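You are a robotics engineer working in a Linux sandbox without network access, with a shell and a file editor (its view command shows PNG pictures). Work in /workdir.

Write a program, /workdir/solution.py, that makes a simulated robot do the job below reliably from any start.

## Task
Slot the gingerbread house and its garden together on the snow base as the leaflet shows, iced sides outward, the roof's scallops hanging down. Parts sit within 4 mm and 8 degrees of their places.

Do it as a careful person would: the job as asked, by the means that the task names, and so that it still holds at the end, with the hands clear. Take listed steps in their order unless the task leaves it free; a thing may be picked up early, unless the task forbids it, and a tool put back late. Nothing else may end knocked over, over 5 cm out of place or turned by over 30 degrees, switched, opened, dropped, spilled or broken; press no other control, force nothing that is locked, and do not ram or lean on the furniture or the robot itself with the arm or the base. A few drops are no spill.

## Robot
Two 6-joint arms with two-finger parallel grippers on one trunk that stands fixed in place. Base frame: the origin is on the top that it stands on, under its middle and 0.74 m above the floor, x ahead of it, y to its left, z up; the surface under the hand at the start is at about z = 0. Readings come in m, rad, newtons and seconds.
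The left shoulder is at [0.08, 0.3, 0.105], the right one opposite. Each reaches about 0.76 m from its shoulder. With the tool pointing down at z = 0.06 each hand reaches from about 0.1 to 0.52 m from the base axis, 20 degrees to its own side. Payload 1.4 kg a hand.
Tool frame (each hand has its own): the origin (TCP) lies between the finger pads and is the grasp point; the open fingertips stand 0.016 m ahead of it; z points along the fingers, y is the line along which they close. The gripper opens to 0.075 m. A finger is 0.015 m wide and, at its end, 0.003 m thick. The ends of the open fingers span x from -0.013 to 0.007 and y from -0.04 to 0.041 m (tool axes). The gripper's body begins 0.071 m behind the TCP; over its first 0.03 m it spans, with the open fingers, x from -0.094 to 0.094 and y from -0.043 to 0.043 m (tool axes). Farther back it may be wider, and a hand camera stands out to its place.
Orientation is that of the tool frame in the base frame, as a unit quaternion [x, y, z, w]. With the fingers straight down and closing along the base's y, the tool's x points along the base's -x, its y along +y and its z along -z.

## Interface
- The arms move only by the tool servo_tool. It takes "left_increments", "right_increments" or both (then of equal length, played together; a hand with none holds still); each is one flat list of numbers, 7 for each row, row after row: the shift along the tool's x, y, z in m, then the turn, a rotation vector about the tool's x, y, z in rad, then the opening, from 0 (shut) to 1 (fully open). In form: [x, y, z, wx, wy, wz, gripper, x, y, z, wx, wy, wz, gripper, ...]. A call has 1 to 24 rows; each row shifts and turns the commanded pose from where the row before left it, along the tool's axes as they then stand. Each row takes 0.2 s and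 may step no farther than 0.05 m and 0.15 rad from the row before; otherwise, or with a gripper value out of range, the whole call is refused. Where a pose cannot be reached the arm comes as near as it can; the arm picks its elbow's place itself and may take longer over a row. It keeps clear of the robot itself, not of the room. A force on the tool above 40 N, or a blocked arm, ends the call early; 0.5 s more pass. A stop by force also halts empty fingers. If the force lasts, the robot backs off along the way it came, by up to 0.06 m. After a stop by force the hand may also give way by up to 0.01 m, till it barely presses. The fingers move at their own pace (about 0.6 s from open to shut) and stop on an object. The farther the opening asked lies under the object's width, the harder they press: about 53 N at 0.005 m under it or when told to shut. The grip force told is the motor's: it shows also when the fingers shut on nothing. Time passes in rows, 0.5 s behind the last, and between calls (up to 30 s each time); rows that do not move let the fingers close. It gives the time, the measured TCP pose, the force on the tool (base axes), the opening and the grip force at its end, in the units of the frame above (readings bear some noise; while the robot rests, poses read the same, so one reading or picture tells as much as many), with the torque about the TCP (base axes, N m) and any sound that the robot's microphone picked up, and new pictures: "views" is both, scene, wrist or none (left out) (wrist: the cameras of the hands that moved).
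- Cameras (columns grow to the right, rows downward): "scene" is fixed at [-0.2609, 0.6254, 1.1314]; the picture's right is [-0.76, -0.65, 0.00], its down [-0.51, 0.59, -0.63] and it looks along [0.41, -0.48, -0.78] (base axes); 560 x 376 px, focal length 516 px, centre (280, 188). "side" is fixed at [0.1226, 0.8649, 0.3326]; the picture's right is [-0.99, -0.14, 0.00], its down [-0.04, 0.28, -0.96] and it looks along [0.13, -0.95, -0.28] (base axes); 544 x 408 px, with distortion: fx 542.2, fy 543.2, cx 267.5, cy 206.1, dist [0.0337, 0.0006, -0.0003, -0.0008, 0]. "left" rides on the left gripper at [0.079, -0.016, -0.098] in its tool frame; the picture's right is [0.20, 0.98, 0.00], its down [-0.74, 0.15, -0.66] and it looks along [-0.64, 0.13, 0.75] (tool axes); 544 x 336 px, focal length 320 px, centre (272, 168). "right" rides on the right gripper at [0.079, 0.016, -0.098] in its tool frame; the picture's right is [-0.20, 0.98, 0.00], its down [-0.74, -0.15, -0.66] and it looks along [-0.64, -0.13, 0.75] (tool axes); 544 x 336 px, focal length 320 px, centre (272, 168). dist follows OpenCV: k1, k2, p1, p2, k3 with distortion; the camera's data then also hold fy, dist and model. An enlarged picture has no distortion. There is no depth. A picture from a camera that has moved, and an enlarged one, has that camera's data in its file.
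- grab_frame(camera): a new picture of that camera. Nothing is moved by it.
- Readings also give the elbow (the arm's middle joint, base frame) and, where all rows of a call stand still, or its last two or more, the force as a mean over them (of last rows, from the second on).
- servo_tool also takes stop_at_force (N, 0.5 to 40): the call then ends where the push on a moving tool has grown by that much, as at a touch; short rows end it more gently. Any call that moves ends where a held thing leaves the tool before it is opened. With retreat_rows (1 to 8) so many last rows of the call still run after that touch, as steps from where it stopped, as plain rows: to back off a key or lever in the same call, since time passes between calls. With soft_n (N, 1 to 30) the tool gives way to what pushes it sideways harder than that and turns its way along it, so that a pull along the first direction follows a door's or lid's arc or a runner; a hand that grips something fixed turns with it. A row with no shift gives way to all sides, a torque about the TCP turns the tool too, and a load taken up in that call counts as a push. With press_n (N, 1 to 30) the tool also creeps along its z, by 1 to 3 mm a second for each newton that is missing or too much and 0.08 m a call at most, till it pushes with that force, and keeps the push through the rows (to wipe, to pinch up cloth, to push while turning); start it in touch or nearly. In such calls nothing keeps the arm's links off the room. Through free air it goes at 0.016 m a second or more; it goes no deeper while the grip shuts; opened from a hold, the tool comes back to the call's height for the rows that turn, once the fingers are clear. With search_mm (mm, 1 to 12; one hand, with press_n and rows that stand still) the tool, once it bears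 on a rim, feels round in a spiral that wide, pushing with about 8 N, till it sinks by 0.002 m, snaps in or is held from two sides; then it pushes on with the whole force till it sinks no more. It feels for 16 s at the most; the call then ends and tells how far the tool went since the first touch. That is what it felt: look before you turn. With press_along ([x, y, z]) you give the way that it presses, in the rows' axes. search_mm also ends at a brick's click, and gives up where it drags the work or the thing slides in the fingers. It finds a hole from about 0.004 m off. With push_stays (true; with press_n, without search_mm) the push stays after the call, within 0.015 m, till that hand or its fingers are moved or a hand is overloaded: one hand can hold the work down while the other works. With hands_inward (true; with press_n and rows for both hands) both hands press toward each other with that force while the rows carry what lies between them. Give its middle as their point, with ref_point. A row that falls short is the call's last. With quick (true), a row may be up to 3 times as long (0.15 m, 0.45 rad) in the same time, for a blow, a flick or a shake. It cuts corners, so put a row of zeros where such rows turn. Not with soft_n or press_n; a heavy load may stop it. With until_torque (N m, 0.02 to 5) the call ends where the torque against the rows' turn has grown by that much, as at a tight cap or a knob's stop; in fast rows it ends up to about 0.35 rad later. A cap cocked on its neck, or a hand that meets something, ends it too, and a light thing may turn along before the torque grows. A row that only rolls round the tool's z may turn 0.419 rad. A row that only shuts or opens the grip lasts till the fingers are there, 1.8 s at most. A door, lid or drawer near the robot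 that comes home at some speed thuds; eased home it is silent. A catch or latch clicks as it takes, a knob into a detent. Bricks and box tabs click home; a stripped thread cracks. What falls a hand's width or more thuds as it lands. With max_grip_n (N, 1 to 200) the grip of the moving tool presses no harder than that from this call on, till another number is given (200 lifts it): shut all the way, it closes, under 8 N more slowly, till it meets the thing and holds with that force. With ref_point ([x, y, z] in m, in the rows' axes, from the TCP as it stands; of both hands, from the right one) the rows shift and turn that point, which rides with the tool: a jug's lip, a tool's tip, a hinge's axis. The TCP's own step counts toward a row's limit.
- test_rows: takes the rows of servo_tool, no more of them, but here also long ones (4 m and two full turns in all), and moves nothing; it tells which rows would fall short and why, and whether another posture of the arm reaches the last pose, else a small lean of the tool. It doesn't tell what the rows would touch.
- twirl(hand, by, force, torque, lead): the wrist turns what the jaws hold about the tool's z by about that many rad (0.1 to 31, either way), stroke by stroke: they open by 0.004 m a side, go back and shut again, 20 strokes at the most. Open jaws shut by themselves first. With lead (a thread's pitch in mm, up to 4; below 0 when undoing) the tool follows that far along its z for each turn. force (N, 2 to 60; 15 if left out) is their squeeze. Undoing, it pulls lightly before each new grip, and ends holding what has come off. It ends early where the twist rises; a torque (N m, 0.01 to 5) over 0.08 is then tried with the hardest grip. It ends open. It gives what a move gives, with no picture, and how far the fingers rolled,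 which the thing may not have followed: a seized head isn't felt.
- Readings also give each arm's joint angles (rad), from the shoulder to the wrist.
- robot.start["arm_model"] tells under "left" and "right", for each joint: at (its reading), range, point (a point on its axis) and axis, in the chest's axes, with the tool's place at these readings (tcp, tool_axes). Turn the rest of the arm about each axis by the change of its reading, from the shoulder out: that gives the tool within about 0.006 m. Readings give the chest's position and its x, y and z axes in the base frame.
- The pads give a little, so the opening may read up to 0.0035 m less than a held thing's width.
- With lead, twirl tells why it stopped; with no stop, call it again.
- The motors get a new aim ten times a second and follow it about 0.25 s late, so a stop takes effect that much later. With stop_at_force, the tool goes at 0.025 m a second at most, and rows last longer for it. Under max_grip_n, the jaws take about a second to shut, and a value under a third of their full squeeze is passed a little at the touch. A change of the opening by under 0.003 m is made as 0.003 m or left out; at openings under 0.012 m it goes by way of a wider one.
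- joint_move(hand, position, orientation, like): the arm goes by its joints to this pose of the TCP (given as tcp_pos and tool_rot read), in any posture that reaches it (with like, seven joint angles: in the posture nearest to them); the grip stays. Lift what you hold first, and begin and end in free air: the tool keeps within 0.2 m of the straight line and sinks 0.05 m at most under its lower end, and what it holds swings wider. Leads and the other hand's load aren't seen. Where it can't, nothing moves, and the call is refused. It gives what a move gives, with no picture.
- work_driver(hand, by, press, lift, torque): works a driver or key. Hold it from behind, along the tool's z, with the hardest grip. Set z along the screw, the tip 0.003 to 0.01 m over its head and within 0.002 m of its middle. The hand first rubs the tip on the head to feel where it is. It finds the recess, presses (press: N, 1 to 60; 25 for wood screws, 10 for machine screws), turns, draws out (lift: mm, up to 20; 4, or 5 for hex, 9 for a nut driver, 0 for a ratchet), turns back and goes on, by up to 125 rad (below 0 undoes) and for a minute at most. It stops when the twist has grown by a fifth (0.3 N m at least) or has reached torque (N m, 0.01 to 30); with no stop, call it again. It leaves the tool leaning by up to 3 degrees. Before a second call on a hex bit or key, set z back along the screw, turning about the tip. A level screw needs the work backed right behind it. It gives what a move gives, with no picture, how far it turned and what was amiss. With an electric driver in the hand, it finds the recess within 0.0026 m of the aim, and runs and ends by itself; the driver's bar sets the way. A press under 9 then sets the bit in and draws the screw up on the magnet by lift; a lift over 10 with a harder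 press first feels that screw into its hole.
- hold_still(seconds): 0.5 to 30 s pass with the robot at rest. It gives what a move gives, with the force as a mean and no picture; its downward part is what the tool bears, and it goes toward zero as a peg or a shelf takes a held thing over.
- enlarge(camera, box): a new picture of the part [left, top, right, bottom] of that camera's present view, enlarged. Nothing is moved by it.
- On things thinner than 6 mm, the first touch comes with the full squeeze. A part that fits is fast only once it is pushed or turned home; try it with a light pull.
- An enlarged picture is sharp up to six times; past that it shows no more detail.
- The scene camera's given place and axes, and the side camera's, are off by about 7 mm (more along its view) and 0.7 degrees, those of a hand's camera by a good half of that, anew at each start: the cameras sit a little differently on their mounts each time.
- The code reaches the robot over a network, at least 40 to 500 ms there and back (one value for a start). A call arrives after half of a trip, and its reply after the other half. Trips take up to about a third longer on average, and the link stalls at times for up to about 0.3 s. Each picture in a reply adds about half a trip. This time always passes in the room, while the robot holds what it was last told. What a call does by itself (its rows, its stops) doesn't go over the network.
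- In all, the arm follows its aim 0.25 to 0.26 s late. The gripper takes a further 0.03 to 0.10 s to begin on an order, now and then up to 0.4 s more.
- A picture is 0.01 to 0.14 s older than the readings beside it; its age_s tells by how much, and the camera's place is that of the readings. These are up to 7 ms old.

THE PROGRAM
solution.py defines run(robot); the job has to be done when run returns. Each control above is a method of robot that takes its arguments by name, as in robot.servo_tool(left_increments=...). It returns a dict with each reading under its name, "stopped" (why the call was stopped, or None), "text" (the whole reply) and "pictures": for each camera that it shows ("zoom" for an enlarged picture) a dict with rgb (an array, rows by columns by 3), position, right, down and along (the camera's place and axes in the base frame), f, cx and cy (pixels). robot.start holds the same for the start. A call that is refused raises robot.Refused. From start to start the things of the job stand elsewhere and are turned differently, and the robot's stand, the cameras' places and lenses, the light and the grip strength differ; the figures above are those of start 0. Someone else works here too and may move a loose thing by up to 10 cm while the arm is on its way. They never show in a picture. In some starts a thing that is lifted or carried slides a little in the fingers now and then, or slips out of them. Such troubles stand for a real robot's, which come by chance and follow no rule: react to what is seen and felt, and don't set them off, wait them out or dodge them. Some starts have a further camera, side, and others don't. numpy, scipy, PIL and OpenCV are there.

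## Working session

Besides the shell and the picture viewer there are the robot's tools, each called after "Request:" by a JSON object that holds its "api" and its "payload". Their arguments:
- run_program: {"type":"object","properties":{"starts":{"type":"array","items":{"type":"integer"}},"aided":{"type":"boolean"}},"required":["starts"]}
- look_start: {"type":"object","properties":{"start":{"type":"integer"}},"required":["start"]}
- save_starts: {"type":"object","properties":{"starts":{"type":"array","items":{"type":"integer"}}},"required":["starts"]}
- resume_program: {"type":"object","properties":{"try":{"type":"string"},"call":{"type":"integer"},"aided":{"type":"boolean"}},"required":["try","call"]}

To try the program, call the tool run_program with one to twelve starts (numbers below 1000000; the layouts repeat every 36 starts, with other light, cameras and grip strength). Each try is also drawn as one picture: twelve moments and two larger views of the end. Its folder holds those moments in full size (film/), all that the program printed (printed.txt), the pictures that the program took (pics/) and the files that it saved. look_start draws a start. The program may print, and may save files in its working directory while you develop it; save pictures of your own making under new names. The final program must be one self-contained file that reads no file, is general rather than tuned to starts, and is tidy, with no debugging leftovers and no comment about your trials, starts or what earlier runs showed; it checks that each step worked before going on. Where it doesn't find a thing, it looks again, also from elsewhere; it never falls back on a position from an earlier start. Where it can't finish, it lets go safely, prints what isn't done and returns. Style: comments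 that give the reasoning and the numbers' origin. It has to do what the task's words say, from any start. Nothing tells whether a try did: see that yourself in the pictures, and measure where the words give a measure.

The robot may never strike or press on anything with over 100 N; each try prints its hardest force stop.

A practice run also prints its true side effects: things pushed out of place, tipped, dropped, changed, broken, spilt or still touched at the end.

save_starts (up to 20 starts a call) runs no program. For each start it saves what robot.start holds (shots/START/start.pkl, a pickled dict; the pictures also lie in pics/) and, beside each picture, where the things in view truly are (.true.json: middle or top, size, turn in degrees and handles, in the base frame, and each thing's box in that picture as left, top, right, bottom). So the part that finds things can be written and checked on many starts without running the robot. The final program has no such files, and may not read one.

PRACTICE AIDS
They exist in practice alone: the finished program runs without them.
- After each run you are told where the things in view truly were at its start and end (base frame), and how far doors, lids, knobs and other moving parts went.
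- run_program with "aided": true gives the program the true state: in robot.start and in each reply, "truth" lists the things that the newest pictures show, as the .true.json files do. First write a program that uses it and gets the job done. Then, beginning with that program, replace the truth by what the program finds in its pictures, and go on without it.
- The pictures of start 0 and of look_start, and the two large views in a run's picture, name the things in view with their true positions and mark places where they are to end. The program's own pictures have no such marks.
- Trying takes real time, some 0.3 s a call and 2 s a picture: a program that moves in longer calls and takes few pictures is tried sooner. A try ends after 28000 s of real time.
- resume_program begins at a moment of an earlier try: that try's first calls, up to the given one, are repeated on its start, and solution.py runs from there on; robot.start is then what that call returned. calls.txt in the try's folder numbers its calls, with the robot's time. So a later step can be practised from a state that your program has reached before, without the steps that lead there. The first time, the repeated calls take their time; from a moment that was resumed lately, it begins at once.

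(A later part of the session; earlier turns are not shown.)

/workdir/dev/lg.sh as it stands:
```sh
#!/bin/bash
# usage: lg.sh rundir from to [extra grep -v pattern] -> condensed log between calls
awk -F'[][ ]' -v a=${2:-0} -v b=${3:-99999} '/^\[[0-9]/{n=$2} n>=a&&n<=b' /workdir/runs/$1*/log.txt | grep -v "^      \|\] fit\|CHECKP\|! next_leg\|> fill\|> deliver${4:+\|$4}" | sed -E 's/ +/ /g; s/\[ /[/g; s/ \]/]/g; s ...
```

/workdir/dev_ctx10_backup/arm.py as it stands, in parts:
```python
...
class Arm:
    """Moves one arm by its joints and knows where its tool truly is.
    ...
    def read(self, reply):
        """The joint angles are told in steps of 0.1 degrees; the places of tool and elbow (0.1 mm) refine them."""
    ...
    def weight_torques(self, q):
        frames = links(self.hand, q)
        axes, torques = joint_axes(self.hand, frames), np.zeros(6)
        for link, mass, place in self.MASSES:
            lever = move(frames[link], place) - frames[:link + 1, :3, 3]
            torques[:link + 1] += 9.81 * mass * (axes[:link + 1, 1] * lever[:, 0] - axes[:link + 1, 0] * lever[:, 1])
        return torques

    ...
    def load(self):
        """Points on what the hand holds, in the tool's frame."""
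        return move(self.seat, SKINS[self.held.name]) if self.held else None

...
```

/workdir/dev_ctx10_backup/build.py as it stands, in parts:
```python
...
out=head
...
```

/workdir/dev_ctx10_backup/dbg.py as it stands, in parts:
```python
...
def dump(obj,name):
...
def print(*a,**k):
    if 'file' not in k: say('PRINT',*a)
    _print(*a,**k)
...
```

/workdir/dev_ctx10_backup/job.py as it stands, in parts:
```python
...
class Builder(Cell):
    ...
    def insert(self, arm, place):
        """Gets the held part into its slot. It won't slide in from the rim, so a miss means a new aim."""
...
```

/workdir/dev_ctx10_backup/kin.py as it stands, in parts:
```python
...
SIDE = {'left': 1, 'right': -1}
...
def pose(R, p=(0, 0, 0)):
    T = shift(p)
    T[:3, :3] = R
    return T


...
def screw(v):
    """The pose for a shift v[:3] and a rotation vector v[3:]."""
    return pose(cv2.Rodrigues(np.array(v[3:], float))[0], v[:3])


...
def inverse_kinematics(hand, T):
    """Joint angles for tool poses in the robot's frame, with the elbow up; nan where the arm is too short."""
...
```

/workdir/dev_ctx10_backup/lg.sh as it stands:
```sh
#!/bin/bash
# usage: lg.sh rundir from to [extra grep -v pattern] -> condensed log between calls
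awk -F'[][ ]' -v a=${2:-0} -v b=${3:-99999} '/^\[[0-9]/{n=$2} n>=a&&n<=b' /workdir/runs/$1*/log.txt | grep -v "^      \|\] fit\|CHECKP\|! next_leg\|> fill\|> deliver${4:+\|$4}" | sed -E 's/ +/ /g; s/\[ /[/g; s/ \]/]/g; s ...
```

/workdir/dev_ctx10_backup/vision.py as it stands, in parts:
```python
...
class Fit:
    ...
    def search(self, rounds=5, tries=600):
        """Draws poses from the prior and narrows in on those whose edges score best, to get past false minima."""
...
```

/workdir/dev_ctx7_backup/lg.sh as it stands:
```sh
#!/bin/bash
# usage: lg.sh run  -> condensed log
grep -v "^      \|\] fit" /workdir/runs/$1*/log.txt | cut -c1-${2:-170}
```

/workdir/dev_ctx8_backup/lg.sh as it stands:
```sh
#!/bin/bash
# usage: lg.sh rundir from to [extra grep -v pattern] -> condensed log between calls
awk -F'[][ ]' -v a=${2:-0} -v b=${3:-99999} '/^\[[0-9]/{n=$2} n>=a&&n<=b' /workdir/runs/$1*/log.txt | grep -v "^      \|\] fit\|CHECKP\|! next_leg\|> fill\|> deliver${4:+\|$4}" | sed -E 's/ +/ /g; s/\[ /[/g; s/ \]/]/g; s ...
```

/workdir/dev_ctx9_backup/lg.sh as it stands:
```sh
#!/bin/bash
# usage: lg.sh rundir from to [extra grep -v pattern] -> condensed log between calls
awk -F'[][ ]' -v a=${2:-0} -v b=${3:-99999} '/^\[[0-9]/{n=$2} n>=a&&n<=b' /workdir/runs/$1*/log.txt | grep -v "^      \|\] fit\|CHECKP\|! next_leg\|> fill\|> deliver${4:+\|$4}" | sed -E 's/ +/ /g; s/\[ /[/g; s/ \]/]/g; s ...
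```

```bash
cd /workdir/dev; ./lg.sh 054_start2 177 370 | head -120
```

```text
177 > inspect (3) left tcp [359.9 -20.1 108.2] [178.3 43.7 178.7] open 20.9 F0.0 
177 ===== window gable
177 > next_leg (0) window gable right [475. -200. 12.] [0. 0. 0.] -> window gable [447. 25. 27.] [0. 0. 180.] grasp [0. 3.5 66.1] [180. 30. 90.] w7
184 ! approach Stopped ['the part has moved'] 
184 PRINT window gable: the part has moved
184 > next_leg (0) window gable right [475.5 -200.1 12.] [0. 3.9 0.1] -> window gable [447. 25. 27.] [0. 0. 180.] grasp [0. 3.5 66.1] [180. 30. 90.] w
190 > approach (6) right tcp [484.1 -161.6 137.6] [169.7 26.9 85.3] open 21.0 F0.0 
196 > pinch (1) right tcp [479.1 -196.1 77.5] [-175. 29.8 92.5] open 6.9 F4.6 4.60
196 > take (6) right tcp [479.1 -196.1 77.5] [-175. 29.8 92.5] open 6.9 F4.6 
197 > lift (1) right tcp [479.8 -196.1 97.7] [-174.5 29.8 92.8] open 6.9 F3.8 
205 SEATJUMP 43 [5.3 -0.2 -4.5 -1.7 -0.2 -3.9] share 0.81
205 > look (3) r tips [1.2 -7.2 73. 1.6 -7.2 73.3] rot [-0.2 -0.1 0.2] F4.3 f[-4. -1.7 -2.9] 0.81
205 > bring (8) r tips [1.2 -7.2 73. 1.6 -7.2 73.3] rot [-0.2 -0.1 0.2] F4.3 f[-4. -1.7 -2.9] 
210 > look (3) r tips [-0.3 -1.2 65.1 -0.1 -1.2 65.4] rot [-0.2 0.2 0.2] F5.1 f[-0.5 -0.8 -1.2] 0.81
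220 > look (3) r tips [-0.2 -0.2 64.8 -0.1 -0.2 64.7] rot [0.1 0.3 0.] F4.1 f[1.3 -0.5 1.] 0.81
221 > dip (1) r tips [-0.9 -0.7 50.9 -0.9 -0.7 52.3] rot [-0.9 2. -0.] F4.6 f[-2.8 -0.4 0.] 
224 > look (3) r tips [-0.7 -0.6 50.9 -0.8 -0.6 52.2] rot [-0.8 2. -0.1] F4.6 f[-2.8 -0.4 0.] 0.80
228 > look (3) r tips [-1.3 -1.6 37.3 -1.2 -1.6 37.6] rot [-0.2 0.6 0.] F4.0 f[5.5 1.3 2.] 0.80
232 > look (3) r tips [-0.3 -1.8 26.6 -0.7 -1.7 30.4] rot [-2.4 0.1 -0.3] F4.5 f[3.7 1.4 2.6] 0.63
233 SLIDEMISS 7.8 right window [2.8 1.4 3.5]
236 SEATJUMP 49 [-0.6 -0. -0.9 -2.1 114.1 -0.] share 0.62
236 > look (3) r tips [0.6 -3.3 20.6 0.4 -2.9 29.4] rot [-5.6 -0.4 -0.1] F4.7 f[2.8 1.4 3.5] 0.62
237 SLIDEMISS 6.6 right window [-0.6 0.4 -2.5]
244 > look (3) r tips [-0.5 -0.2 65.2 -0.5 -0.1 66.7] rot [-0.9 0. -0.] F5.2 f[1.5 0.2 -1.2] 0.74
248 > look (3) r tips [-0.1 0. 65.4 0. 0. 66.8] rot [-0.9 -0.1 0.1] F4.5 f[0.6 -0.3 -0.5] 0.74
249 > dip (1) r tips [-0.4 -0.1 50.5 -0.3 -0.1 53.3] rot [-1.8 1.8 0.1] F4.7 f[-2.5 -0.7 -0.8] 
252 > look (3) r tips [-0.1 -1. 50. -0.4 -0.9 53.1] rot [-1.9 1.8 -0.2] F4.7 f[-2.5 -0.7 -0.8] 0.74
256 > look (3) r tips [-0.4 -2.4 36.6 -0.6 -2.4 37.6] rot [-0.7 0.1 -0.2] F4.4 f[4.4 1.4 2.5] 0.68
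260 > look (3) r tips [-1. -2.1 26.2 -0.1 -2. 29.7] rot [-2.2 0.2 0.6] F5.3 f[-0.7 0.2 3.4] 0.61
261 SLIDEMISS 8.9 right window [3.4 1.6 3.4]
264 SEATJUMP 55 [-1.3 0.7 -0.8 0.9 123.1 5.4] share 0.52
264 > look (3) r tips [-0.5 -3.4 21.4 -1.6 -2.9 30.3] rot [-5.7 -0.3 -0.7] F4.8 f[3.4 1.6 3.4] 0.52
265 SLIDEMISS 5.3 right window [-0.1 1.5 -3.3]
272 > look (3) r tips [0.2 -1.6 63.7 1.2 -1.6 64.5] rot [-0.5 -0.2 0.7] F4.0 f[-0.1 0. -1.2] 0.68
281 > look (3) r tips [0.4 0. 64.3 0.4 0. 64.4] rot [-0. 0.4 0.] F4.2 f[-1.5 -0.7 0.1] 0.70
282 > dip (1) r tips [-0.3 -0.3 50.9 -0.3 -0.3 52.1] rot [-0.7 2.2 -0.] F4.7 f[-2.1 -0.6 -0.9] 
285 > look (3) r tips [-0.1 -0.6 50.8 -0.4 -0.6 52.3] rot [-1. 2.2 -0.2] F4.7 f[-2.1 -0.6 -0.9] 0.71
289 > look (3) r tips [-0.3 -0.8 38.4 -0.6 -0.8 38.5] rot [-0.1 0.4 -0.2] F4.4 f[4.5 0.1 0.5] 0.70
293 > look (3) r tips [-0.4 -1.8 27.9 -0.2 -1.8 29.4] rot [-1. 0. 0.1] F4.5 f[1.1 -0.4 2.4] 0.59
294 SLIDEMISS 7.1 right window [-0.2 -0.1 3.8]
297 SEATJUMP 61 [-1.5 1.1 -0.8 -0.3 126. 4.6] share 0.52
297 > look (3) r tips [-2. -2.4 20.1 -2.5 -1.9 29.4] rot [-5.9 0.3 -0.4] F4.5 f[-0.2 -0.1 3.8] 0.52
298 SLIDEMISS 6.4 right window [-1.1 2. -4.1]
305 > look (3) r tips [-1.1 -1.3 62. 0.1 -1.3 63.5] rot [-0.9 0.3 0.8] F4.5 f[0.6 0.6 0.8] 0.64
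318 > look (3) r tips [0.7 0.3 62.9 0.8 0.3 63.9] rot [-0.6 0.8 0.1] F4.6 f[0.4 0.8 -1.4] 0.64
322 > dip (1) r tips [-0.5 0. 49.7 -0.5 0. 51.7] rot [-1.2 2.9 -0.1] F4.6 f[-1.9 -0.5 -0.6] 
325 > look (3) r tips [-0.5 -0.2 49.8 -0.7 -0.2 51.7] rot [-1.2 2.9 -0.2] F4.6 f[-1.9 -0.5 -0.6] 0.69
329 > look (3) r tips [-1.1 -1.3 36.3 -0.5 -1.3 37.1] rot [-0.5 0.7 0.4] F5.0 f[4.1 0.3 0.9] 0.68
333 > look (3) r tips [-0.5 -1.4 27.8 -0.6 -1.4 30.] rot [-1.4 -0. -0.1] F4.7 f[4.4 1. 1.8] 0.61
334 SLIDEMISS 6.4 right window [0.1 1.1 3.4]
337 SEATJUMP 67 [-1.5 -0.3 0.2 6.1 116.9 -3.9] share 0.56
337 > look (3) r tips [0.7 -2.7 20.2 0.2 -2.2 29.] rot [-5.6 -0.4 -0.3] F5.0 f[0.1 1.1 3.4] 0.56
338 SLIDEMISS 12.7 right window [-0.1 0.7 5.1]
341 SEATJUMP 68 [-2.4 0.1 -0.6 3.7 135.7 -1.1] share 0.57
341 > look (3) r tips [0.8 -2.2 19.5 1.3 -1.8 28.5] rot [-5.8 -0.7 0.4] F4.9 f[-0.1 0.7 5.1] 0.57
342 SLIDEMISS 6.9 right window [-0.4 1. -2.9]
342 > insert (137) r tips [-1.8 -2.8 66.9 -2.8 -2.8 68.3] rot [-0.9 1. -0.7] F4.6 f[-0.4 1. -2.9] False
343 ! deliver Stopped ['the part could not be put anywhere'] 
345 SLIDEMISS 4.5 right None [-2.9 2.9 -0.8]
345 PRINT window gable: the part could not be put anywhere
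345 > next_leg (0) window gable right [444. 20.9 85.7] [0.8 -1.9 178.9] -> window gable [447. 25. 27.] [0. 0. 180.] grasp [0. 6.1 93.5] [180. 60. 90.]
350 > likeness (0) window [444. 20.9 85.7] [0.8 -1.9 178.9] 0.00
350 > approach (5) right tcp [445.6 -15.1 197.2] [175.5 59.7 -95.2] open 20.9 F0.1 
353 > pinch (1) right tcp [447.3 16.9 177.5] [175.7 59.2 -95.] open 5.7 F0.1 0.10
355 > pinch (1) right tcp [447.4 16.9 177.5] [175.5 59.2 -95.2] open 7.1 F0.1 0.10
357 > pinch (1) right tcp [447.5 16.8 177.5] [175.6 59.3 -95.1] open 6.3 F0.0 0.00
359 > pinch (1) right tcp [447.5 16.8 177.5] [175.6 59.3 -95.1] open 6.6 F0.1 0.10
361 > pinch (1) right tcp [447.6 16.8 177.5] [175.6 59.3 -95.1] open 5.2 F0.1 0.10
363 > pinch (1) right tcp [447.6 16.7 177.5] [175.6 59.3 -95.1] open 6.4 F0.0 0.00
364 ! take Lost ['window'] 
366 PRINT window gable: the window is not where it should be
```

```bash
cd /workdir/runs/054_start2; awk -F'[][ ]' -v a=170 -v b=240 '/^\[[0-9]/{n=$2} n>=a&&n<=b' log.txt | grep "^      " | cut -c1-150 | head -50; ls | head -5; ls | wc -l
```

```text
      wall 0.85 at [395.  -19.4  20.8] [ 0.6 -0.7 89.9] sd [0.2 0.1 0.2 2.2 2.4 1.9] seat d[ 0.2 -0.  -0.1  6.7  0.3 -2.9]
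      wall 0.88 at [395.2 -19.7  17.2] [-0.1  0.  90. ] sd [0.2 0.1 0.1 1.7 3.  1.5]
      window 0.67 at [ 475.5 -200.1   12. ] [0.  3.9 0.1] sd [0.8 1.8 0.3 4.9 7.5 7.8]
      window 0.62 at [ 474.7 -199.7   12.1] [-0.   4.2  0.1] sd [0.5 1.9 0.3 5.  5.3 4.1]
      window 0.03 at [ 474.7 -199.7   12.1] [-0.   4.2  0.1] sd [0.5 1.8 0.3 5.  6.6 4.3]
      window 0.81 at [448.7  17.8 100.2] [   0.2    0.1 -179.9] sd [0.2 0.1 0.1 2.1 2.3 1.8]
      wall 0.72 at [395.4  69.9  16.9] [  0.    0.3 -90.1] sd [0.3 0.2 0.2 2.  4.9 1.7]
      wall 0.78 at [395.2 -19.7  17.2] [-0.  -0.2 90.1] sd [0.5 0.6 0.2 4.1 6.7 5.7] seat d[ 5.3 -0.2 -4.5 -1.7 -0.2 -3.9]
      window 0.81 at [447.4  23.6  92.4] [  0.2  -0.2 179.9] sd [0.2 0.1 0.1 1.9 2.2 1.7]
      wall 0.73 at [395.6  69.9  17.1] [  0.1   0.1 -90.1] sd [0.3 0.2 0.2 2.1 5.  1.6]
      wall 0.78 at [395.3 -19.8  17.2] [-0. -0. 90.] sd [0.5 0.6 0.2 4.3 6.8 5.6] seat d[ 0.5  0.1 -0.1  0.3  0.4 -0.9]
      window 0.81 at [447.3  24.6  91.8] [ -0.   -0.3 179.8] sd [0.2 0.1 0.1 1.9 2.2 1.7]
      wall 0.74 at [395.6  69.9  17.1] [  0.1   0.2 -90.1] sd [0.3 0.2 0.2 2.  4.7 1.5]
      wall 0.79 at [395.3 -19.8  17.2] [-0.   0.  90.1] sd [0.5 0.6 0.2 4.2 6.8 5.5] seat d[-0.1 -0.   0.1 -0.1  0.2 -0.4]
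      window 0.80 at [446.5  24.4  78.6] [  0.9  -2.  179.7] sd [0.2 0.1 0.1 1.8 2.2 1.8]
      wall 0.73 at [395.5  69.9  17.1] [  0.    0.2 -90.1] sd [0.3 0.2 0.2 2.  4.6 1.5]
      wall 0.81 at [395.3 -19.8  17.2] [-0.   0.  90.1] sd [0.5 0.6 0.3 4.2 7.3 5.7] seat d[ 0.  -0.1  0.   1.1 -1.1  0. ]
      window 0.80 at [446.4  23.7  63.9] [  0.2  -0.6 179.7] sd [0.2 0.1 0.1 2.  2.3 2.1]
      wall 0.71 at [395.4  70.   16.9] [ -0.    0.4 -90.2] sd [0.3 0.2 0.1 1.9 4.5 1.4]
      wall 0.75 at [394.8 -19.9  17.1] [-0.  0. 90.] sd [0.5 0.6 0.2 4.3 6.9 5.9] seat d[-0.1 -0.   0.1 -0.7 -2.6 -2.4]
      window 0.63 at [446.   22.7  55.5] [  2.4  -0.1 179.5] sd [0.2 0.1 0.1 1.7 2.4 2.2]
      wall 0.71 at [395.3  69.6  17.3] [ -0.    2.1 -90. ] sd [0.3 0.2 0.1 1.8 4.  1.4]
      wall 0.84 at [394.8 -19.9  17.2] [-0.1 -0.2 90. ] sd [0.5 0.5 0.2 3.6 6.5 5.1] seat d[-0.5  0.   0.2 -1.4 43.1  0.5]
      window 0.62 at [446.6  21.9  53.1] [   5.6    0.5 -180. ] sd [0.3 0.1 0.1 2.3 2.7 2.2]
      wall 0.65 at [395.1  69.5  17.1] [  0.    4.7 -90.1] sd [0.3 0.2 0.1 1.8 4.8 1.6]
      wall 0.84 at [394.8 -20.1  17.2] [-0.1 -0.5 90.1] sd [0.5 0.4 0.2 4.1 7.1 5.8] seat d[ -0.6  -0.   -0.9  -2.1 114.1  -0. ]
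c_00.pkl
c_01.pkl
c_02.pkl
calls.pkl
calls.txt
229
```

View /workdir/runs/054_start2/f048.jpg

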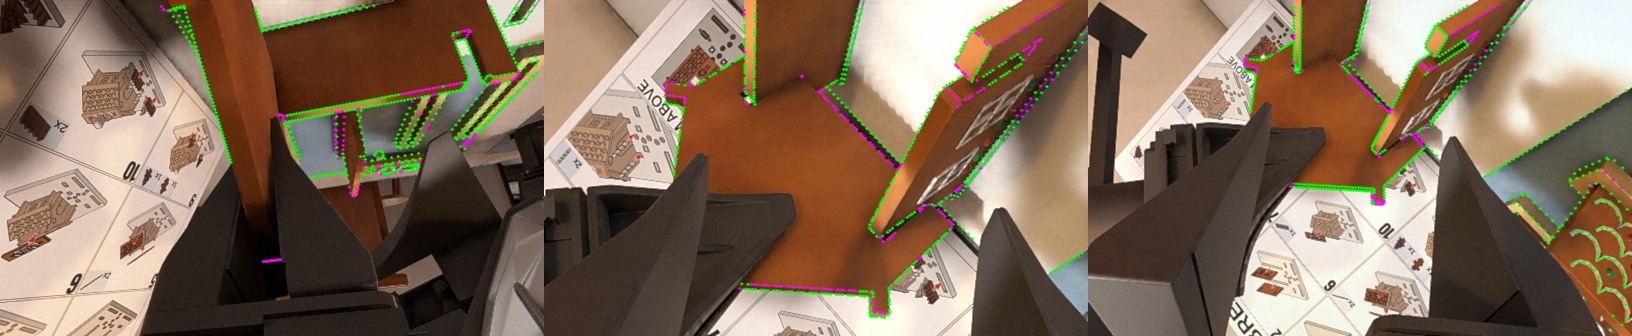

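```bash
cd /workdir/runs; cat > /tmp/g1.py <<'E'
import re,sys,glob
for d in sorted(glob.glob('/workdir/runs/05[1-9]_start*')+glob.glob('/workdir/runs/0[6-9]*_start*')):
    if len(sys.argv)>1 and not any(a in d for a in sys.argv[1:]): continue
    try: L=open(d+'/log.txt').read().splitlines()
    except: continue
    cur=None;out=''
    for l in L:
        if '=====' in l:
            if out: print(d[-12:],cur,out)
            cur=l.split('===== ')[1];out=''
        if cur and 'gable' in cur:
            m=re.search(r'> look \(\d+\) (\w) tips \[([^\]]*)\]',l)
            if m:
                v=[float(x) for x in m.group(2).split()]
                if 12<max(v[2],v[5])<56 and abs(v[0])<10: out+=' %s(%.1f %.1f %.0f/%.0f)'%(m.group(1),(v[0]+v[3])/2,(v[1]+v[4])/2,v[2],v[5])
                elif out and out[-1]!='|': out+=' |'
    if out: print(d[-12:],cur,out)
E
python3 /tmp/g1.py 052 054
```

```text
s/054_start0 window gable  r(-2.5 1.2 21/21) r(-2.5 0.5 14/14) r(-0.7 0.9 12/12) | r(-1.3 -0.9 38/38) r(-2.0 -0.0 20/21) |
s/054_start0 door gable  r(-0.9 0.3 55/54) r(-2.0 -0.7 39/38) r(0.0 -0.7 23/22) |
s/054_start1 window gable  r(2.7 2.2 23/23) | l(-0.8 0.5 54/53) l(-2.6 0.5 38/37) l(-3.8 -1.2 30/30) l(-3.5 -0.4 28/27) l(-2.3 -0.5 29/29) | l(-0.1 0.2 52/50) l(-1.6 0.5 34/34) l(0.9 -0.4 25/24) |
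s/054_start1 door gable  r(-0.1 -0.3 55/53) r(-1.4 -1.6 39/38) r(-0.6 -0.7 25/24) |
/054_start16 window gable  r(0.9 -0.9 27/26) r(-0.4 -4.0 13/12) r(0.5 0.9 13/13) | l(-0.6 0.5 52/52) l(-2.4 0.3 36/36) l(-0.8 -0.1 23/23) |
/054_start16 door gable  l(0.0 0.8 49/51) l(-0.5 1.1 36/36) l(-0.1 -0.1 22/23) |
s/054_start2 window gable  r(-0.8 -0.6 51/52) r(-1.2 -1.6 37/38) r(-0.5 -1.8 27/30) r(0.5 -3.1 21/29) | r(-0.2 -0.9 50/53) r(-0.5 -2.4 37/38) r(-0.6 -2.0 26/30) r(-1.1 -3.1 21/30) | r(-0.2 -0.6 51/52) r(-0.4 -0.8 38/38) r(-0.3 -1.8 28/29) r(-2.2 -2.1 20/29) | r(-0.6 -0.2 50/52) r(-0.8 -1.3 36/37) r(-0.6 -1.4 28/30) r(0.4 -2.5 20/29) r(1.1 -2.0 20/28)
s/054_start6 window gable  r(2.8 2.9 34/35) | r(0.3 -0.1 12/12) | l(-0.2 0.2 53/52) l(-1.6 0.6 35/35) l(-0.2 0.2 22/22) |
s/054_start6 door gable  r(0.2 -0.4 53/51) r(-1.9 -0.6 38/37) r(-0.2 -0.6 28/28) r(-0.1 -0.5 19/18) |
s/054_start7 window gable  r(-3.5 0.6 27/27) r(3.2 2.3 21/23) r(0.9 1.6 21/22) | l(-0.8 0.5 54/53) l(-2.6 0.6 38/38) l(-3.2 -0.2 29/29) l(-2.7 -0.1 28/28) | l(0.2 0.4 54/53) l(-2.5 1.2 37/36) l(0.2 1.1 24/24) l(0.9 0.0 14/13) |
s/054_start7 door gable  r(-0.2 -0.6 55/53) r(-1.5 -1.4 38/38) r(-0.7 -0.7 28/27) r(-1.0 -1.1 18/18) |
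```

```bash
cat > /tmp/f1.py <<'E'
import sys,pickle,glob
sys.path.insert(0,'/workdir/dev')
from arm import *
np.set_printoptions(precision=1,suppress=True,linewidth=200)
class A: pass
def torques(hand,q):
    a=A();a.hand=hand;a.MASSES=Arm.MASSES;return Arm.weight_torques(a,q)
rec=[]
for d in sorted(glob.glob('/workdir/runs/05[124]_start*')):
    try: L=pickle.load(open(d+'/calls.pkl','rb'))
    except Exception as e: continue
    cmd={};last={};lastc={}
    sp=glob.glob('/workdir/shots/%s/start.pkl'%d.split('start')[-1])
    if not sp: print('no start',d);continue
    st=pickle.load(open(sp[0],'rb'))
    for h in SIDE:
        cmd[h]=pose(Rot.from_quat(st[h+'_tool_rot']).as_matrix(),st[h+'_tcp_pos']);last[h]=lastc[h]=inverse_kinematics(h,cmd[h])
    for n,name,k,r in L:
        if name!='servo_tool': continue
        for h in SIDE:
            M=pose(Rot.from_quat(r[h+'_tool_rot']).as_matrix(),r[h+'_tcp_pos'])
            q=inverse_kinematics(h,M)
            if h+'_increments' in k:
                rows=np.reshape(k[h+'_increments'],(-1,7));qs=[]
                for row in rows: cmd[h]=cmd[h]@screw(row[:6]);qs.append(cmd[h])
                qs=inverse_kinematics(h,np.array(qs))
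                if r['stopped'] or 'out of reach' in r['text']: cmd[h]=M;lastc[h]=q
                else:
                    rec.append(dict(d=d[-12:],n=n,h=h,q0=last[h],c0=lastc[h],qs=qs,q=q,G=torques(h,q),F=r[h+'_finger_force']));lastc[h]=qs[-1]
            last[h]=q
pickle.dump(rec,open('/tmp/rec.pkl','wb'));print(len(rec))
E
cd /tmp; python3 f1.py
cat > /tmp/f2.py <<'E'
import pickle,numpy as np
np.set_printoptions(precision=1,suppress=True,linewidth=200)
rec=pickle.load(open('/tmp/rec.pkl','rb'))
for j in range(6):
    print('joint',j+1)
    for s in (1,-1):
        for lo,hi in ((2,6),(6,12),(12,25),(25,60),(60,300)):
            v=[];G=[]
            for r in rec:
                qs=r['qs'][:,j]
                if len(qs)<3 or len(qs)>16 or np.isnan(qs).any(): continue
                dd=np.diff(qs)*s
                if (dd<-1e-4).any() or dd.max()>2.5*dd.mean()+2e-4: continue
                tot=(qs[-1]-qs[0])*s*1e3*len(qs)/(len(qs)-1)
                if lo<=tot<hi: v.append((qs[-1]-r['q'][j])*s*1e3);G.append(r['G'][j])
            if len(v)>8:
                v=np.array(v);G=np.array(G);p=np.polyfit(G,v,1) if G.std()>1e-3 else (0,0)
                print('  dir %+d step %3d-%3d n %3d lag med %5.1f sd %4.1f  G %.2f+-%.2f slope %.1f resid %.1f'%(s,lo,hi,len(v),np.median(v),1.48*np.median(abs(v-np.median(v))),G.mean(),G.std(),p[0],1.48*np.median(abs(v-np.polyval(p,G)-np.median(v-np.polyval(p,G))))))
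E
python3 f2.py
```

```text
8890
joint 1
  dir +1 step   2-  6 n  88 lag med   5.9 sd  2.5  G 0.00+-0.00 slope 0.0 resid 2.5
  dir +1 step   6- 12 n  60 lag med   7.3 sd  2.4  G 0.00+-0.00 slope 0.0 resid 2.4
  dir +1 step  12- 25 n  96 lag med   8.5 sd  3.1  G 0.00+-0.00 slope 0.0 resid 3.1
  dir +1 step  25- 60 n 143 lag med   7.2 sd  2.8  G 0.00+-0.00 slope 0.0 resid 2.8
  dir +1 step  60-300 n 150 lag med   7.5 sd  2.8  G 0.00+-0.00 slope 0.0 resid 2.8
  dir -1 step   2-  6 n  64 lag med   6.3 sd  1.8  G 0.00+-0.00 slope 0.0 resid 1.8
  dir -1 step   6- 12 n  42 lag med   8.0 sd  1.9  G 0.00+-0.00 slope 0.0 resid 1.9
  dir -1 step  12- 25 n  82 lag med   5.8 sd  3.8  G 0.00+-0.00 slope 0.0 resid 3.8
  dir -1 step  25- 60 n 169 lag med   6.7 sd  3.0  G 0.00+-0.00 slope 0.0 resid 3.0
  dir -1 step  60-300 n 168 lag med   6.2 sd  3.6  G 0.00+-0.00 slope 0.0 resid 3.6
joint 2
  dir +1 step   2-  6 n  45 lag med  17.7 sd  4.9  G 8.27+-2.55 slope 1.1 resid 4.3
  dir +1 step   6- 12 n  52 lag med  15.4 sd  8.1  G 7.27+-3.18 slope 1.5 resid 4.7
  dir +1 step  12- 25 n 166 lag med  16.5 sd  6.8  G 7.03+-2.77 slope 1.4 resid 4.9
  dir +1 step  25- 60 n 322 lag med  20.1 sd  6.3  G 7.69+-2.88 slope 1.5 resid 4.4
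  dir +1 step  60-300 n 251 lag med  17.8 sd  5.8  G 6.98+-3.02 slope 1.5 resid 5.1
  dir -1 step   2-  6 n  45 lag med  20.9 sd  4.3  G 7.41+-3.24 slope 1.2 resid 3.0
  dir -1 step   6- 12 n  89 lag med  18.3 sd  6.2  G 5.93+-3.04 slope 1.4 resid 4.6
  dir -1 step  12- 25 n 235 lag med  22.2 sd  9.4  G 6.58+-3.00 slope 2.0 resid 4.8
  dir -1 step  25- 60 n 250 lag med  21.3 sd 10.2  G 6.43+-3.24 slope 2.2 resid 5.8
  dir -1 step  60-300 n 236 lag med  15.3 sd  7.0  G 4.53+-3.04 slope 2.3 resid 4.7
joint 3
  dir +1 step   2-  6 n  20 lag med  12.7 sd  4.5  G 5.57+-0.38 slope 7.4 resid 5.5
  dir +1 step   6- 12 n  32 lag med  12.9 sd  5.5  G 5.58+-0.42 slope -0.2 resid 5.7
  dir +1 step  12- 25 n  59 lag med  14.4 sd  5.4  G 5.48+-0.44 slope 1.8 resid 5.6
  dir +1 step  25- 60 n 212 lag med  15.6 sd  6.2  G 5.42+-0.33 slope 1.3 resid 6.0
  dir +1 step  60-300 n 482 lag med  16.1 sd  6.0  G 5.33+-0.46 slope 6.8 resid 6.5
  dir -1 step   2-  6 n  25 lag med  15.4 sd  4.5  G 5.56+-0.48 slope 1.9 resid 4.2
  dir -1 step   6- 12 n  38 lag med  18.3 sd  7.3  G 5.52+-0.41 slope 0.0 resid 7.2
  dir -1 step  12- 25 n  56 lag med  17.2 sd  7.5  G 5.43+-0.45 slope 3.9 resid 8.0
  dir -1 step  25- 60 n 144 lag med  19.2 sd  6.5  G 5.29+-0.49 slope 0.2 resid 6.5
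  dir -1 step  60-300 n 431 lag med  19.7 sd  6.8  G 5.32+-0.34 slope 0.8 resid 6.7
joint 4
  dir +1 step   2-  6 n  27 lag med   9.0 sd 10.0  G 0.55+-0.43 slope 7.8 resid 6.4
  dir +1 step   6- 12 n  46 lag med  13.1 sd  5.5  G 0.37+-0.33 slope 8.8 resid 5.4
  dir +1 step  12- 25 n  59 lag med  10.6 sd  6.2  G 0.38+-0.44 slope 8.9 resid 6.6
  dir +1 step  25- 60 n 130 lag med  13.9 sd  6.5  G 0.20+-0.47 slope 2.8 resid 6.4
  dir +1 step  60-300 n 530 lag med  13.8 sd  6.0  G 0.21+-0.38 slope 1.6 resid 5.9
  dir -1 step   2-  6 n  21 lag med  15.7 sd  2.3  G 0.55+-0.36 slope 0.3 resid 2.5
  dir -1 step   6- 12 n  35 lag med  15.0 sd  4.3  G 0.54+-0.38 slope 2.4 resid 3.8
  dir -1 step  12- 25 n  68 lag med  14.8 sd  5.9  G 0.54+-0.45 slope 4.9 resid 3.5
  dir -1 step  25- 60 n 194 lag med  17.3 sd  6.5  G 0.43+-0.40 slope 2.8 resid 6.5
  dir -1 step  60-300 n 432 lag med  19.3 sd  7.4  G 0.29+-0.38 slope 3.5 resid 7.4
joint 5
  dir +1 step   2-  6 n 134 lag med  10.8 sd  2.8  G 0.02+-0.14 slope 2.8 resid 2.9
  dir +1 step   6- 12 n 116 lag med  12.0 sd  4.3  G -0.04+-0.14 slope -10.3 resid 4.2
  dir +1 step  12- 25 n  81 lag med  12.9 sd  5.3  G -0.02+-0.16 slope -14.9 resid 4.4
  dir +1 step  25- 60 n  85 lag med  14.8 sd  4.5  G -0.04+-0.11 slope -8.1 resid 4.3
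  dir +1 step  60-300 n  95 lag med  12.9 sd  6.2  G -0.01+-0.12 slope -12.1 resid 4.9
  dir -1 step   2-  6 n 110 lag med  12.2 sd  3.4  G 0.07+-0.15 slope 6.1 resid 2.7
  dir -1 step   6- 12 n  86 lag med  15.5 sd  3.3  G 0.07+-0.20 slope -1.7 resid 3.6
  dir -1 step  12- 25 n 107 lag med  14.8 sd  6.5  G 0.05+-0.17 slope -7.3 resid 6.4
  dir -1 step  25- 60 n  92 lag med  12.8 sd  4.7  G 0.11+-0.14 slope 4.4 resid 4.8
  dir -1 step  60-300 n 105 lag med  14.3 sd  5.4  G 0.10+-0.15 slope 8.3 resid 5.3
joint 6
  dir +1 step   2-  6 n  83 lag med   9.5 sd  2.7  G -0.00+-0.00 slope -21.4 resid 2.6
  dir +1 step   6- 12 n  70 lag med  10.5 sd  3.9  G -0.00+-0.01 slope 12.0 resid 3.8
  dir +1 step  12- 25 n  87 lag med  11.9 sd  5.1  G -0.00+-0.00 slope 25.5 resid 5.0
  dir +1 step  25- 60 n 130 lag med  12.1 sd  4.9  G -0.00+-0.01 slope -186.7 resid 4.9
  dir +1 step  60-300 n 155 lag med  13.6 sd  5.3  G -0.00+-0.01 slope -139.8 resid 5.3
  dir -1 step   2-  6 n  64 lag med   9.0 sd  3.0  G -0.00+-0.00 slope 301.6 resid 3.2
  dir -1 step   6- 12 n  38 lag med  10.8 sd  6.7  G -0.00+-0.00 slope 240.7 resid 6.6
  dir -1 step  12- 25 n  59 lag med  10.2 sd  5.7  G -0.00+-0.00 slope 371.1 resid 6.0
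  dir -1 step  25- 60 n  96 lag med  10.5 sd  4.4  G -0.00+-0.01 slope 37.9 resid 4.3
  dir -1 step  60-300 n 172 lag med  12.0 sd  5.9  G 0.00+-0.01 slope 83.3 resid 6.0
```

```bash
cat > /tmp/f3.py <<'E'
import pickle,numpy as np,collections
np.set_printoptions(precision=1,suppress=True,linewidth=220)
rec=pickle.load(open('/tmp/rec.pkl','rb'))
mad=lambda v:1.48*np.median(abs(v-np.median(v)))
for j in range(6):
    D=collections.defaultdict(list)
    for r in rec:
        qs=r['qs'][:,j]
        if len(qs)<3 or len(qs)>16 or np.isnan(qs).any(): continue
        s=np.sign(qs[-1]-qs[0]);dd=np.diff(qs)*s
        if s==0 or (dd<-1e-4).any() or dd.max()>2.5*dd.mean()+2e-4: continue
        tot=(qs[-1]-qs[0])*s*1e3*len(qs)/(len(qs)-1)
        if tot>8: D[r['d'],r['h']].append(((qs[-1]-r['q'][j])*1e3,s,r['G'][j],dd[-1]*1e3,r['F']>1))
    res=[];out=[]
    for k,v in D.items():
        v=np.array(v)
        if len(v)<30: continue
        y,s,G,sp,held=v.T
        X=np.c_[s,np.ones(len(v)),s*(abs(G)-abs(G).mean()),G-G.mean(),s*np.minimum(sp,20)]
        w=np.ones(len(v))
        for _ in range(6):
            c=np.linalg.solve((X.T*w)@X+1e-3*np.eye(5),(X.T*w)@y);e=y-X@c;w=1/(1+(e/5)**2)
        res+=list(e);out.append(c)
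    out=np.array(out)
    print('j',j+1,'resid %.1f'%mad(np.array(res)),'mean [band off sG G speed]',np.round(np.median(out,0),2).tolist(),'sd',np.round([mad(o) for o in out.T],2).tolist())
    print('    bands',out[:,0])
E
python3 /tmp/f3.py
```

```text
j 1 resid 3.1 mean [band off sG G speed] [5.92, 0.2, 0.0, 0.0, 0.3] sd [2.14, 1.35, 0.0, 0.0, 0.3]
    bands [7.5 8.8 8.  6.6 9.6 4.6 4.3 4.2 4.8 5.8 6.4 6.1 5.6 7.8 4.  5.1]
j 2 resid 4.1 mean [band off sG G speed] [18.48, -2.14, 1.78, -0.28, 0.06] sd [1.83, 1.45, 0.33, 0.34, 0.18]
    bands [18.4 21.6 17.5 20.4 27.8 16.9 15.1 14.1 19.7 18.7 18.9 17.4 16.  18.5 17.9 20.1 20.8 17.9 16.9 24.2 19.5 19.  17.9]
j 3 resid 5.2 mean [band off sG G speed] [16.05, -2.35, 2.77, -0.67, 0.14] sd [1.22, 2.61, 2.3, 3.06, 0.23]
    bands [16.2 15.7 19.1 14.7  3.8 15.4 16.9 15.2 16.1 16.  12.3 19.5 14.8 16.3 16.8 14.  17.7 18.2 19.4 16.6 15.9 16. ]
j 4 resid 4.4 mean [band off sG G speed] [12.66, -1.08, 7.44, 0.34, 0.37] sd [2.1, 3.22, 2.62, 1.82, 0.16]
    bands [14.4 11.1 15.5 11.5  8.9 13.3 11.8 10.5 16.7 14.8 12.5 12.   9.9 13.8 12.3 10.  13.7 11.6 12.8 14.3 16.  14. ]
j 5 resid 3.3 mean [band off sG G speed] [11.85, -0.61, 11.85, -10.13, 0.54] sd [1.41, 2.11, 9.94, 8.81, 0.46]
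    bands [11.9  9.9 14.7 12.7 12.3  9.5 10.9  6.  12.1]
j 6 resid 4.0 mean [band off sG G speed] [9.17, 0.81, -7.65, -13.21, 0.54] sd [1.63, 2.44, 25.56, 45.3, 0.09]
    bands [10.3 10.6  8.8 14.4  9.6 10.1 10.4 10.5  9.7  8.3  9.1  8.1  9.   7.7  9.3  7.9  6.1  6.5]
```

```bash
cat > /tmp/f4.py <<'E'
import pickle,numpy as np,collections
np.set_printoptions(precision=1,suppress=True,linewidth=220)
rec=pickle.load(open('/tmp/rec.pkl','rb'))
rms=lambda v:np.sqrt(np.mean(np.minimum(v**2,15**2)))
FR=[7.5,20,14,13,11,11]
for j in range(6):
    v=[]
    for r in rec:
        qs=r['qs'][:,j]
        if len(qs)<3 or len(qs)>16 or np.isnan(qs).any(): continue
        s=np.sign(qs[-1]-qs[0]);dd=np.diff(qs)*s
        if s==0 or (dd<-1e-4).any() or dd.max()>2.5*dd.mean()+2e-4: continue
        tot=(qs[-1]-qs[0])*s*1e3*len(qs)/(len(qs)-1)
        if tot>8 and (j!=1 or np.abs(np.diff(r['qs'][:,2])).max()>2e-4): v.append(((qs[-1]-r['q'][j])*1e3,s,r['G'][j],dd[-1]*1e3))
    y,s,G,sp=np.array(v).T
    print('j',j+1,len(y),'now %.1f'%rms(y-s*FR[j]),end=' ')
    for name,X in (('band',np.c_[s]),('+sG',np.c_[s,s*abs(G)]),('+G',np.c_[s,s*abs(G),G]),('+speed',np.c_[s,s*abs(G),G,s*np.minimum(sp,20)])):
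        w=np.ones(len(y))
        for _ in range(6):
            c=np.linalg.solve((X.T*w)@X+10*np.eye(X.shape[1]),(X.T*w)@y);e=y-X@c;w=1/(1+(e/6)**2)
        print('|',name,'%.1f'%rms(e),np.round(c,2).tolist(),end=' ')
    print()
E
python3 /tmp/f4.py
```

```text
j 1 980 now 4.3 | band 4.3 [6.97] | +sG 4.3 [6.97, 0.0] | +G 4.3 [6.97, 0.0, 0.0] | +speed 4.3 [6.2, 0.0, 0.0, 0.25] 
j 2 1650 now 7.7 | band 7.6 [17.9] | +sG 6.0 [7.32, 1.69] | +G 5.6 [6.29, 1.92, -0.33] | +speed 5.6 [6.19, 1.91, -0.33, 0.04] 
j 3 1498 now 7.6 | band 7.1 [16.78] | +sG 7.1 [2.12, 2.81] | +G 6.8 [1.98, 2.91, -0.4] | +speed 6.7 [1.06, 2.8, -0.37, 0.2] 
j 4 1491 now 7.6 | band 7.2 [15.27] | +sG 7.0 [13.3, 5.71] | +G 7.0 [13.31, 5.4, -1.68] | +speed 6.5 [9.08, 7.39, -1.89, 0.43] 
j 5 749 now 6.9 | band 6.2 [13.68] | +sG 6.0 [13.04, 6.21] | +G 6.0 [12.91, 5.85, -3.03] | +speed 5.8 [10.87, 5.18, -2.65, 0.85] 
j 6 1012 now 6.7 | band 6.5 [12.29] | +sG 6.5 [12.29, 0.24] | +G 6.5 [12.29, 0.24, -0.25] | +speed 6.0 [8.83, 0.07, -0.16, 0.6] 
```

```bash
cd /workdir/dev; ./lg.sh 054_start6 630 695 | head -60; echo ......; ./lg.sh 054_start6 1096 1280 "likeness\|polish" | head -90
```

```text
630 > inspect (3) right tcp [433.8 2.1 179.] [175.1 -44.8 108.] open 31.9 F0.0 
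630 ===== front gumdrop
630 > next_leg (0) front gumdrop left [201. -137.1 -0.4] [-0. -0.1 17.3] -> front gumdrop [364. 25. 141.3] [0. 0. 0.] grasp [-6.3 1.7 23.3] [180. -30.
637 > likeness (0) gumdrop [201. -137.1 -0.4] [-0. -0.1 17.3] 0.35
640 ! approach Stopped ['out of reach'] 
640 PRINT front gumdrop: out of reach
640 > next_leg (0) front gumdrop left [201. -137.1 -0.4] [-0. -0.1 17.3] -> front gumdrop [364. 25. 141.3] [0. 0. 0.] grasp [-6.3 1.7 23.3] [180. -30.
643 > likeness (0) gumdrop [201.7 -135.4 -0.4] [-0.1 -0.1 17.3] 0.34
646 > approach (6) left tcp [186.3 -135.6 40.6] [-179.7 -30.3 2.5] open 31.4 F0.1 
647 SLIDEMISS 4.2 left None [-0.5 -0.3 0.9]
655 > pinch (1) left tcp [196.9 -136.1 19.9] [-179.4 -30.5 1.8] open 17.1 F2.5 2.50
655 > take (9) left tcp [196.9 -136.1 19.9] [-179.4 -30.5 1.8] open 17.1 F2.5 
656 SLIDEMISS 9.5 left gumdrop [-0.8 0.9 -2.]
656 > lift (1) left tcp [198.1 -135.2 24.5] [-178.3 -30.4 1.1] open 17.1 F3.0 
659 > look (2) l tips [0.6 1.5 6.7 0.6 1.5 6.7] rot [1. 0.3 -0.] F3.0 f[-0.5 1. -2.3] 0.42
659 > bring (3) l tips [0.6 1.5 6.7 0.6 1.5 6.7] rot [1. 0.3 -0.] F3.0 f[-0.5 1. -2.3] 
663 > look (2) l tips [0.7 -1. 5.9 0.7 -1. 5.9] rot [0.2 0. 0.1] F2.8 f[-0.4 3.7 0.3] 0.36
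675 > look (2) l tips [0.2 -1.3 5. 0.2 -1.3 5.] rot [0.2 0.4 0.2] F2.9 f[0.4 4. 0.] 0.39
676 > dip (1) l tips [0.6 -0. -0.8 0.6 -0. -0.8] rot [1. 0.2 0.2] F2.3 f[-1.3 2.2 1.6] 
678 > look (2) l tips [0.2 -0. -0.9 0.2 -0. -0.9] rot [1. 0.1 0.2] F2.3 f[-1.3 2.2 1.6] 0.49
678 > insert (19) l tips [0.2 -0. -0.9 0.2 -0. -0.9] rot [1. 0.1 0.2] F2.3 f[-1.3 2.2 1.6] True
680 PRINT front gumdrop: out of reach
680 > next_leg (0) front gumdrop left [201.2 -137.2 -1.3] [0.9 -0.4 17.5] -> front gumdrop [364. 25. 141.3] [0. 0. 0.] grasp [-6.3 1.7 23.3] [180. -30
682 ! approach Stopped ['out of reach'] 
682 PRINT front gumdrop: out of reach
682 > next_leg (0) front gumdrop left [201.2 -137.2 -1.3] [0.9 -0.4 17.5] -> front gumdrop [364. 25. 141.3] [0. 0. 0.] grasp [-3.3 0.9 24.6] [180. 15.
684 ! approach Stopped ['out of reach'] 
684 PRINT front gumdrop: out of reach
684 > next_leg (0) front gumdrop left [201.2 -137.2 -1.3] [0.9 -0.4 17.5] -> front gumdrop [364. 25. 141.3] [0. 0. 0.] grasp [-6.3 1.7 23.3] [180. -30
687 > likeness (0) gumdrop [201.4 -135.9 -1.3] [0.9 -0.4 17.5] 0.36
690 > approach (6) left tcp [184.6 -137.5 46.2] [-179.5 -31. 2.2] open 31.9 F0.0 
691 SLIDEMISS 13.9 left None [-1.1 -0.3 0.7]
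691 ! take Stopped ['the hand is held up'] 
693 SLIDEMISS 5.7 left None [0.9 -0.8 -2.]
693 PRINT front gumdrop: the hand is held up
693 ===== chimney
693 > next_leg (0) chimney right [451.9 -310.3 8.9] [0.4 -0.7 -48.5] -> chimney [395. 25. 141.3] [0. 0. 0.] grasp [-8.5 0. 34.5] [180. 45. 180.] w20
......
1096 > review (18) 
1096 > straighten (0) ridge [396.2 26.3 133.1] [0.1 -0.1 0.3] False
1096 ===== front gumdrop
1096 > next_leg (0) front gumdrop left [201.4 -135.9 -1.3] [0.9 -0.4 17.5] -> front gumdrop [364. 25. 141.3] [0. 0. 0.] grasp [-6.3 1.7 23.3] [180. -3
1104 ! approach Stopped ['out of reach'] 
1104 PRINT front gumdrop: out of reach
1104 > next_leg (0) front gumdrop left [201.3 -135.8 -1.3] [0.9 -0.4 17.5] -> front gumdrop [364. 25. 141.3] [0. 0. 0.] grasp [-6.3 1.7 23.3] [180. -3
1106 ! approach Stopped ['out of reach'] 
1106 PRINT front gumdrop: out of reach
1106 > next_leg (0) front gumdrop left [201.3 -135.8 -1.3] [0.9 -0.4 17.5] -> front gumdrop [364. 25. 141.3] [0. 0. 0.] grasp [-6.3 1.7 23.3] [180. -3
1108 ! approach Stopped ['out of reach'] 
1108 PRINT front gumdrop: out of reach
1108 > next_leg (0) front gumdrop left [201.3 -135.8 -1.3] [0.9 -0.4 17.5] -> front gumdrop [364. 25. 141.3] [0. 0. 0.] grasp [-6.3 1.7 23.3] [180. -3
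1110 ! approach Stopped ['out of reach'] 
1110 PRINT front gumdrop: out of reach
1110 > next_leg (0) front gumdrop left [201.3 -135.8 -1.3] [0.9 -0.4 17.5] -> front gumdrop [364. 25. 141.3] [0. 0. 0.] grasp [-6.3 1.7 23.3] [180. -3
1112 ! approach Stopped ['out of reach'] 
1112 PRINT front gumdrop: out of reach
1129 > review (17) 
1129 > straighten (0) ridge [396.5 26.2 133.3] [0.1 -0.1 0.3] False
1129 ===== front gumdrop
1129 > next_leg (0) front gumdrop left [201.3 -135.8 -1.3] [0.9 -0.4 17.5] -> front gumdrop [364. 25. 141.3] [0. 0. 0.] grasp [-6.3 1.7 23.3] [180. -3
1135 ! approach Stopped ['out of reach'] 
1135 PRINT front gumdrop: out of reach
1135 > next_leg (0) front gumdrop left [201.3 -135.8 -1.3] [0.9 -0.4 17.5] -> front gumdrop [364. 25. 141.3] [0. 0. 0.] grasp [-6.3 1.7 23.3] [180. -3
1141 > approach (6) left tcp [185.2 -136.9 37.5] [-178.1 -30.8 1.4] open 31.9 F0.0 
1142 SLIDEMISS 4.5 left None [-0.5 -0.4 1.9]
1150 > pinch (1) left tcp [195.7 -137.2 18.5] [-178.6 -30.5 2.] open 17.1 F1.9 1.90
1150 > take (9) left tcp [195.7 -137.2 18.5] [-178.6 -30.5 2.] open 17.1 F1.9 
1151 SLIDEMISS 6.9 left gumdrop [-0.8 1.6 -2.5]
1151 > lift (1) left tcp [196.9 -136.8 25.7] [-177.2 -30.4 0.8] open 17.1 F1.5 
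1154 > look (2) l tips [0.3 1.6 1.7 0.3 1.6 1.7] rot [1.3 -0.6 -0.3] F1.3 f[0.1 -6.1 -0.7] 0.51
1154 > bring (3) l tips [0.3 1.6 1.7 0.3 1.6 1.7] rot [1.3 -0.6 -0.3] F1.3 f[0.1 -6.1 -0.7] 
1155 SLIDEMISS 6.5 left gumdrop [-2.5 -5.1 1.5]
1161 > look (2) l tips [1.2 1.4 0.2 1.2 1.4 0.2] rot [1.1 -0.8 -0.2] F1.6 f[-0.1 3.6 -0.2] 0.54
1167 > look (2) l tips [0.1 0.6 -1. 0.1 0.6 -1.] rot [1. -0.6 -0.4] F1.6 f[0.1 2.5 0.5] 0.58
1168 > dip (1) l tips [0.3 0.6 -2.5 0.3 0.6 -2.5] rot [1.2 -0.7 -0.4] F1.2 f[-0.4 3.1 1.7] 
1170 > look (2) l tips [0.4 0.6 -2.6 0.4 0.6 -2.6] rot [1.2 -0.8 -0.4] F1.2 f[-0.4 3.1 1.7] 0.59
1170 > insert (16) l tips [0.4 0.6 -2.6 0.4 0.6 -2.6] rot [1.2 -0.8 -0.4] F1.2 f[-0.4 3.1 1.7] True
1172 SLIDEMISS 4.1 left None [0.8 1.8 -1.9]
1172 > next_leg (0) front gumdrop left [201.3 -135.8 -1.3] [0.9 -0.4 17.5] -> front gumdrop [364. 25. 141.3] [0. 0. 0.] grasp [-6.3 1.7 23.3] [180. -3
1178 > approach (6) left tcp [184.2 -136.3 34.8] [-177.8 -30.5 1.4] open 32.2 F0.1 
1187 > pinch (1) left tcp [195.4 -135.3 21.5] [-178.5 -30.4 1.6] open 17.1 F0.1 0.10
1189 > pinch (1) left tcp [195.8 -135.1 21.] [-178.2 -30.5 1.3] open 16.5 F2.2 2.20
1189 > take (11) left tcp [195.8 -135.1 21.] [-178.2 -30.5 1.3] open 16.5 F2.2 
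1190 SLIDEMISS 7.7 left gumdrop [-0.2 1. -2.3]
1190 > lift (1) left tcp [195.8 -132.8 27.7] [-176.2 -30.4 -0.4] open 16.5 F2.8 
1197 > look (3) l tips [0.2 -2.6 18.1 0.2 -2.6 18.1] rot [1.6 0.7 -0.3] F3.1 f[-0.7 -0.8 0.] 0.27
1203 > look (3) l tips [0.2 -2.3 16.4 0.2 -2.3 16.4] rot [1.8 0.9 0.] F3.0 f[0.1 0.8 0.8] 0.12
1208 > look (3) l tips [0.3 -1.8 15.8 0.3 -1.8 15.8] rot [1.9 0.9 -0.1] F3.6 f[-0.3 0.5 0.] 0.25
1208 > bring (18) l tips [0.3 -1.8 15.8 0.3 -1.8 15.8] rot [1.9 0.9 -0.1] F3.6 f[-0.3 0.5 0.] 
1209 SLIDEMISS 4.2 left gumdrop [1.8 -4.3 1.8]
1216 > look (3) l tips [1.8 -2.8 13.7 1.8 -2.8 13.7] rot [0.5 -0.1 0.1] F3.2 f[-1.6 4.2 -1.7] 0.08
1229 > look (3) l tips [-1.4 6.2 16.8 -1.4 6.2 16.8] rot [3.3 0.7 -0.2] F2.9 f[-0.6 2.9 -1.6] 0.15
1240 > dip (1) l tips [6. 3.2 3.7 6. 3.2 3.7] rot [5.8 0. -0.1] F4.5 f[-2.3 4.2 2.2] 
1243 > look (3) l tips [3.7 3.3 3.4 3.7 3.3 3.4] rot [5.8 0.1 -0.2] F4.5 f[-2.3 4.2 2.2] 0.26
1243 > insert (35) l tips [3.7 3.3 3.4 3.7 3.3 3.4] rot [5.8 0.1 -0.2] F4.5 f[-2.3 4.2 2.2] True
1245 SLIDEMISS 5.9 left None [0.3 0.4 -2.2]
1258 > confirm (10) front gumdrop [365.8 26.7 141.1] [0. 0. -0.1] 
1258 > inspect (13) left tcp [415.9 91.2 183.2] [136.4 -63.2 -52.6] open 31.6 F0.0 
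1276 > review (18) 
1276 > straighten (0) ridge [396.9 26.7 133.3] [0.1 0.2 -0.] False
1279 PRINT The house and its garden stand.
1279 END cpu 273
```

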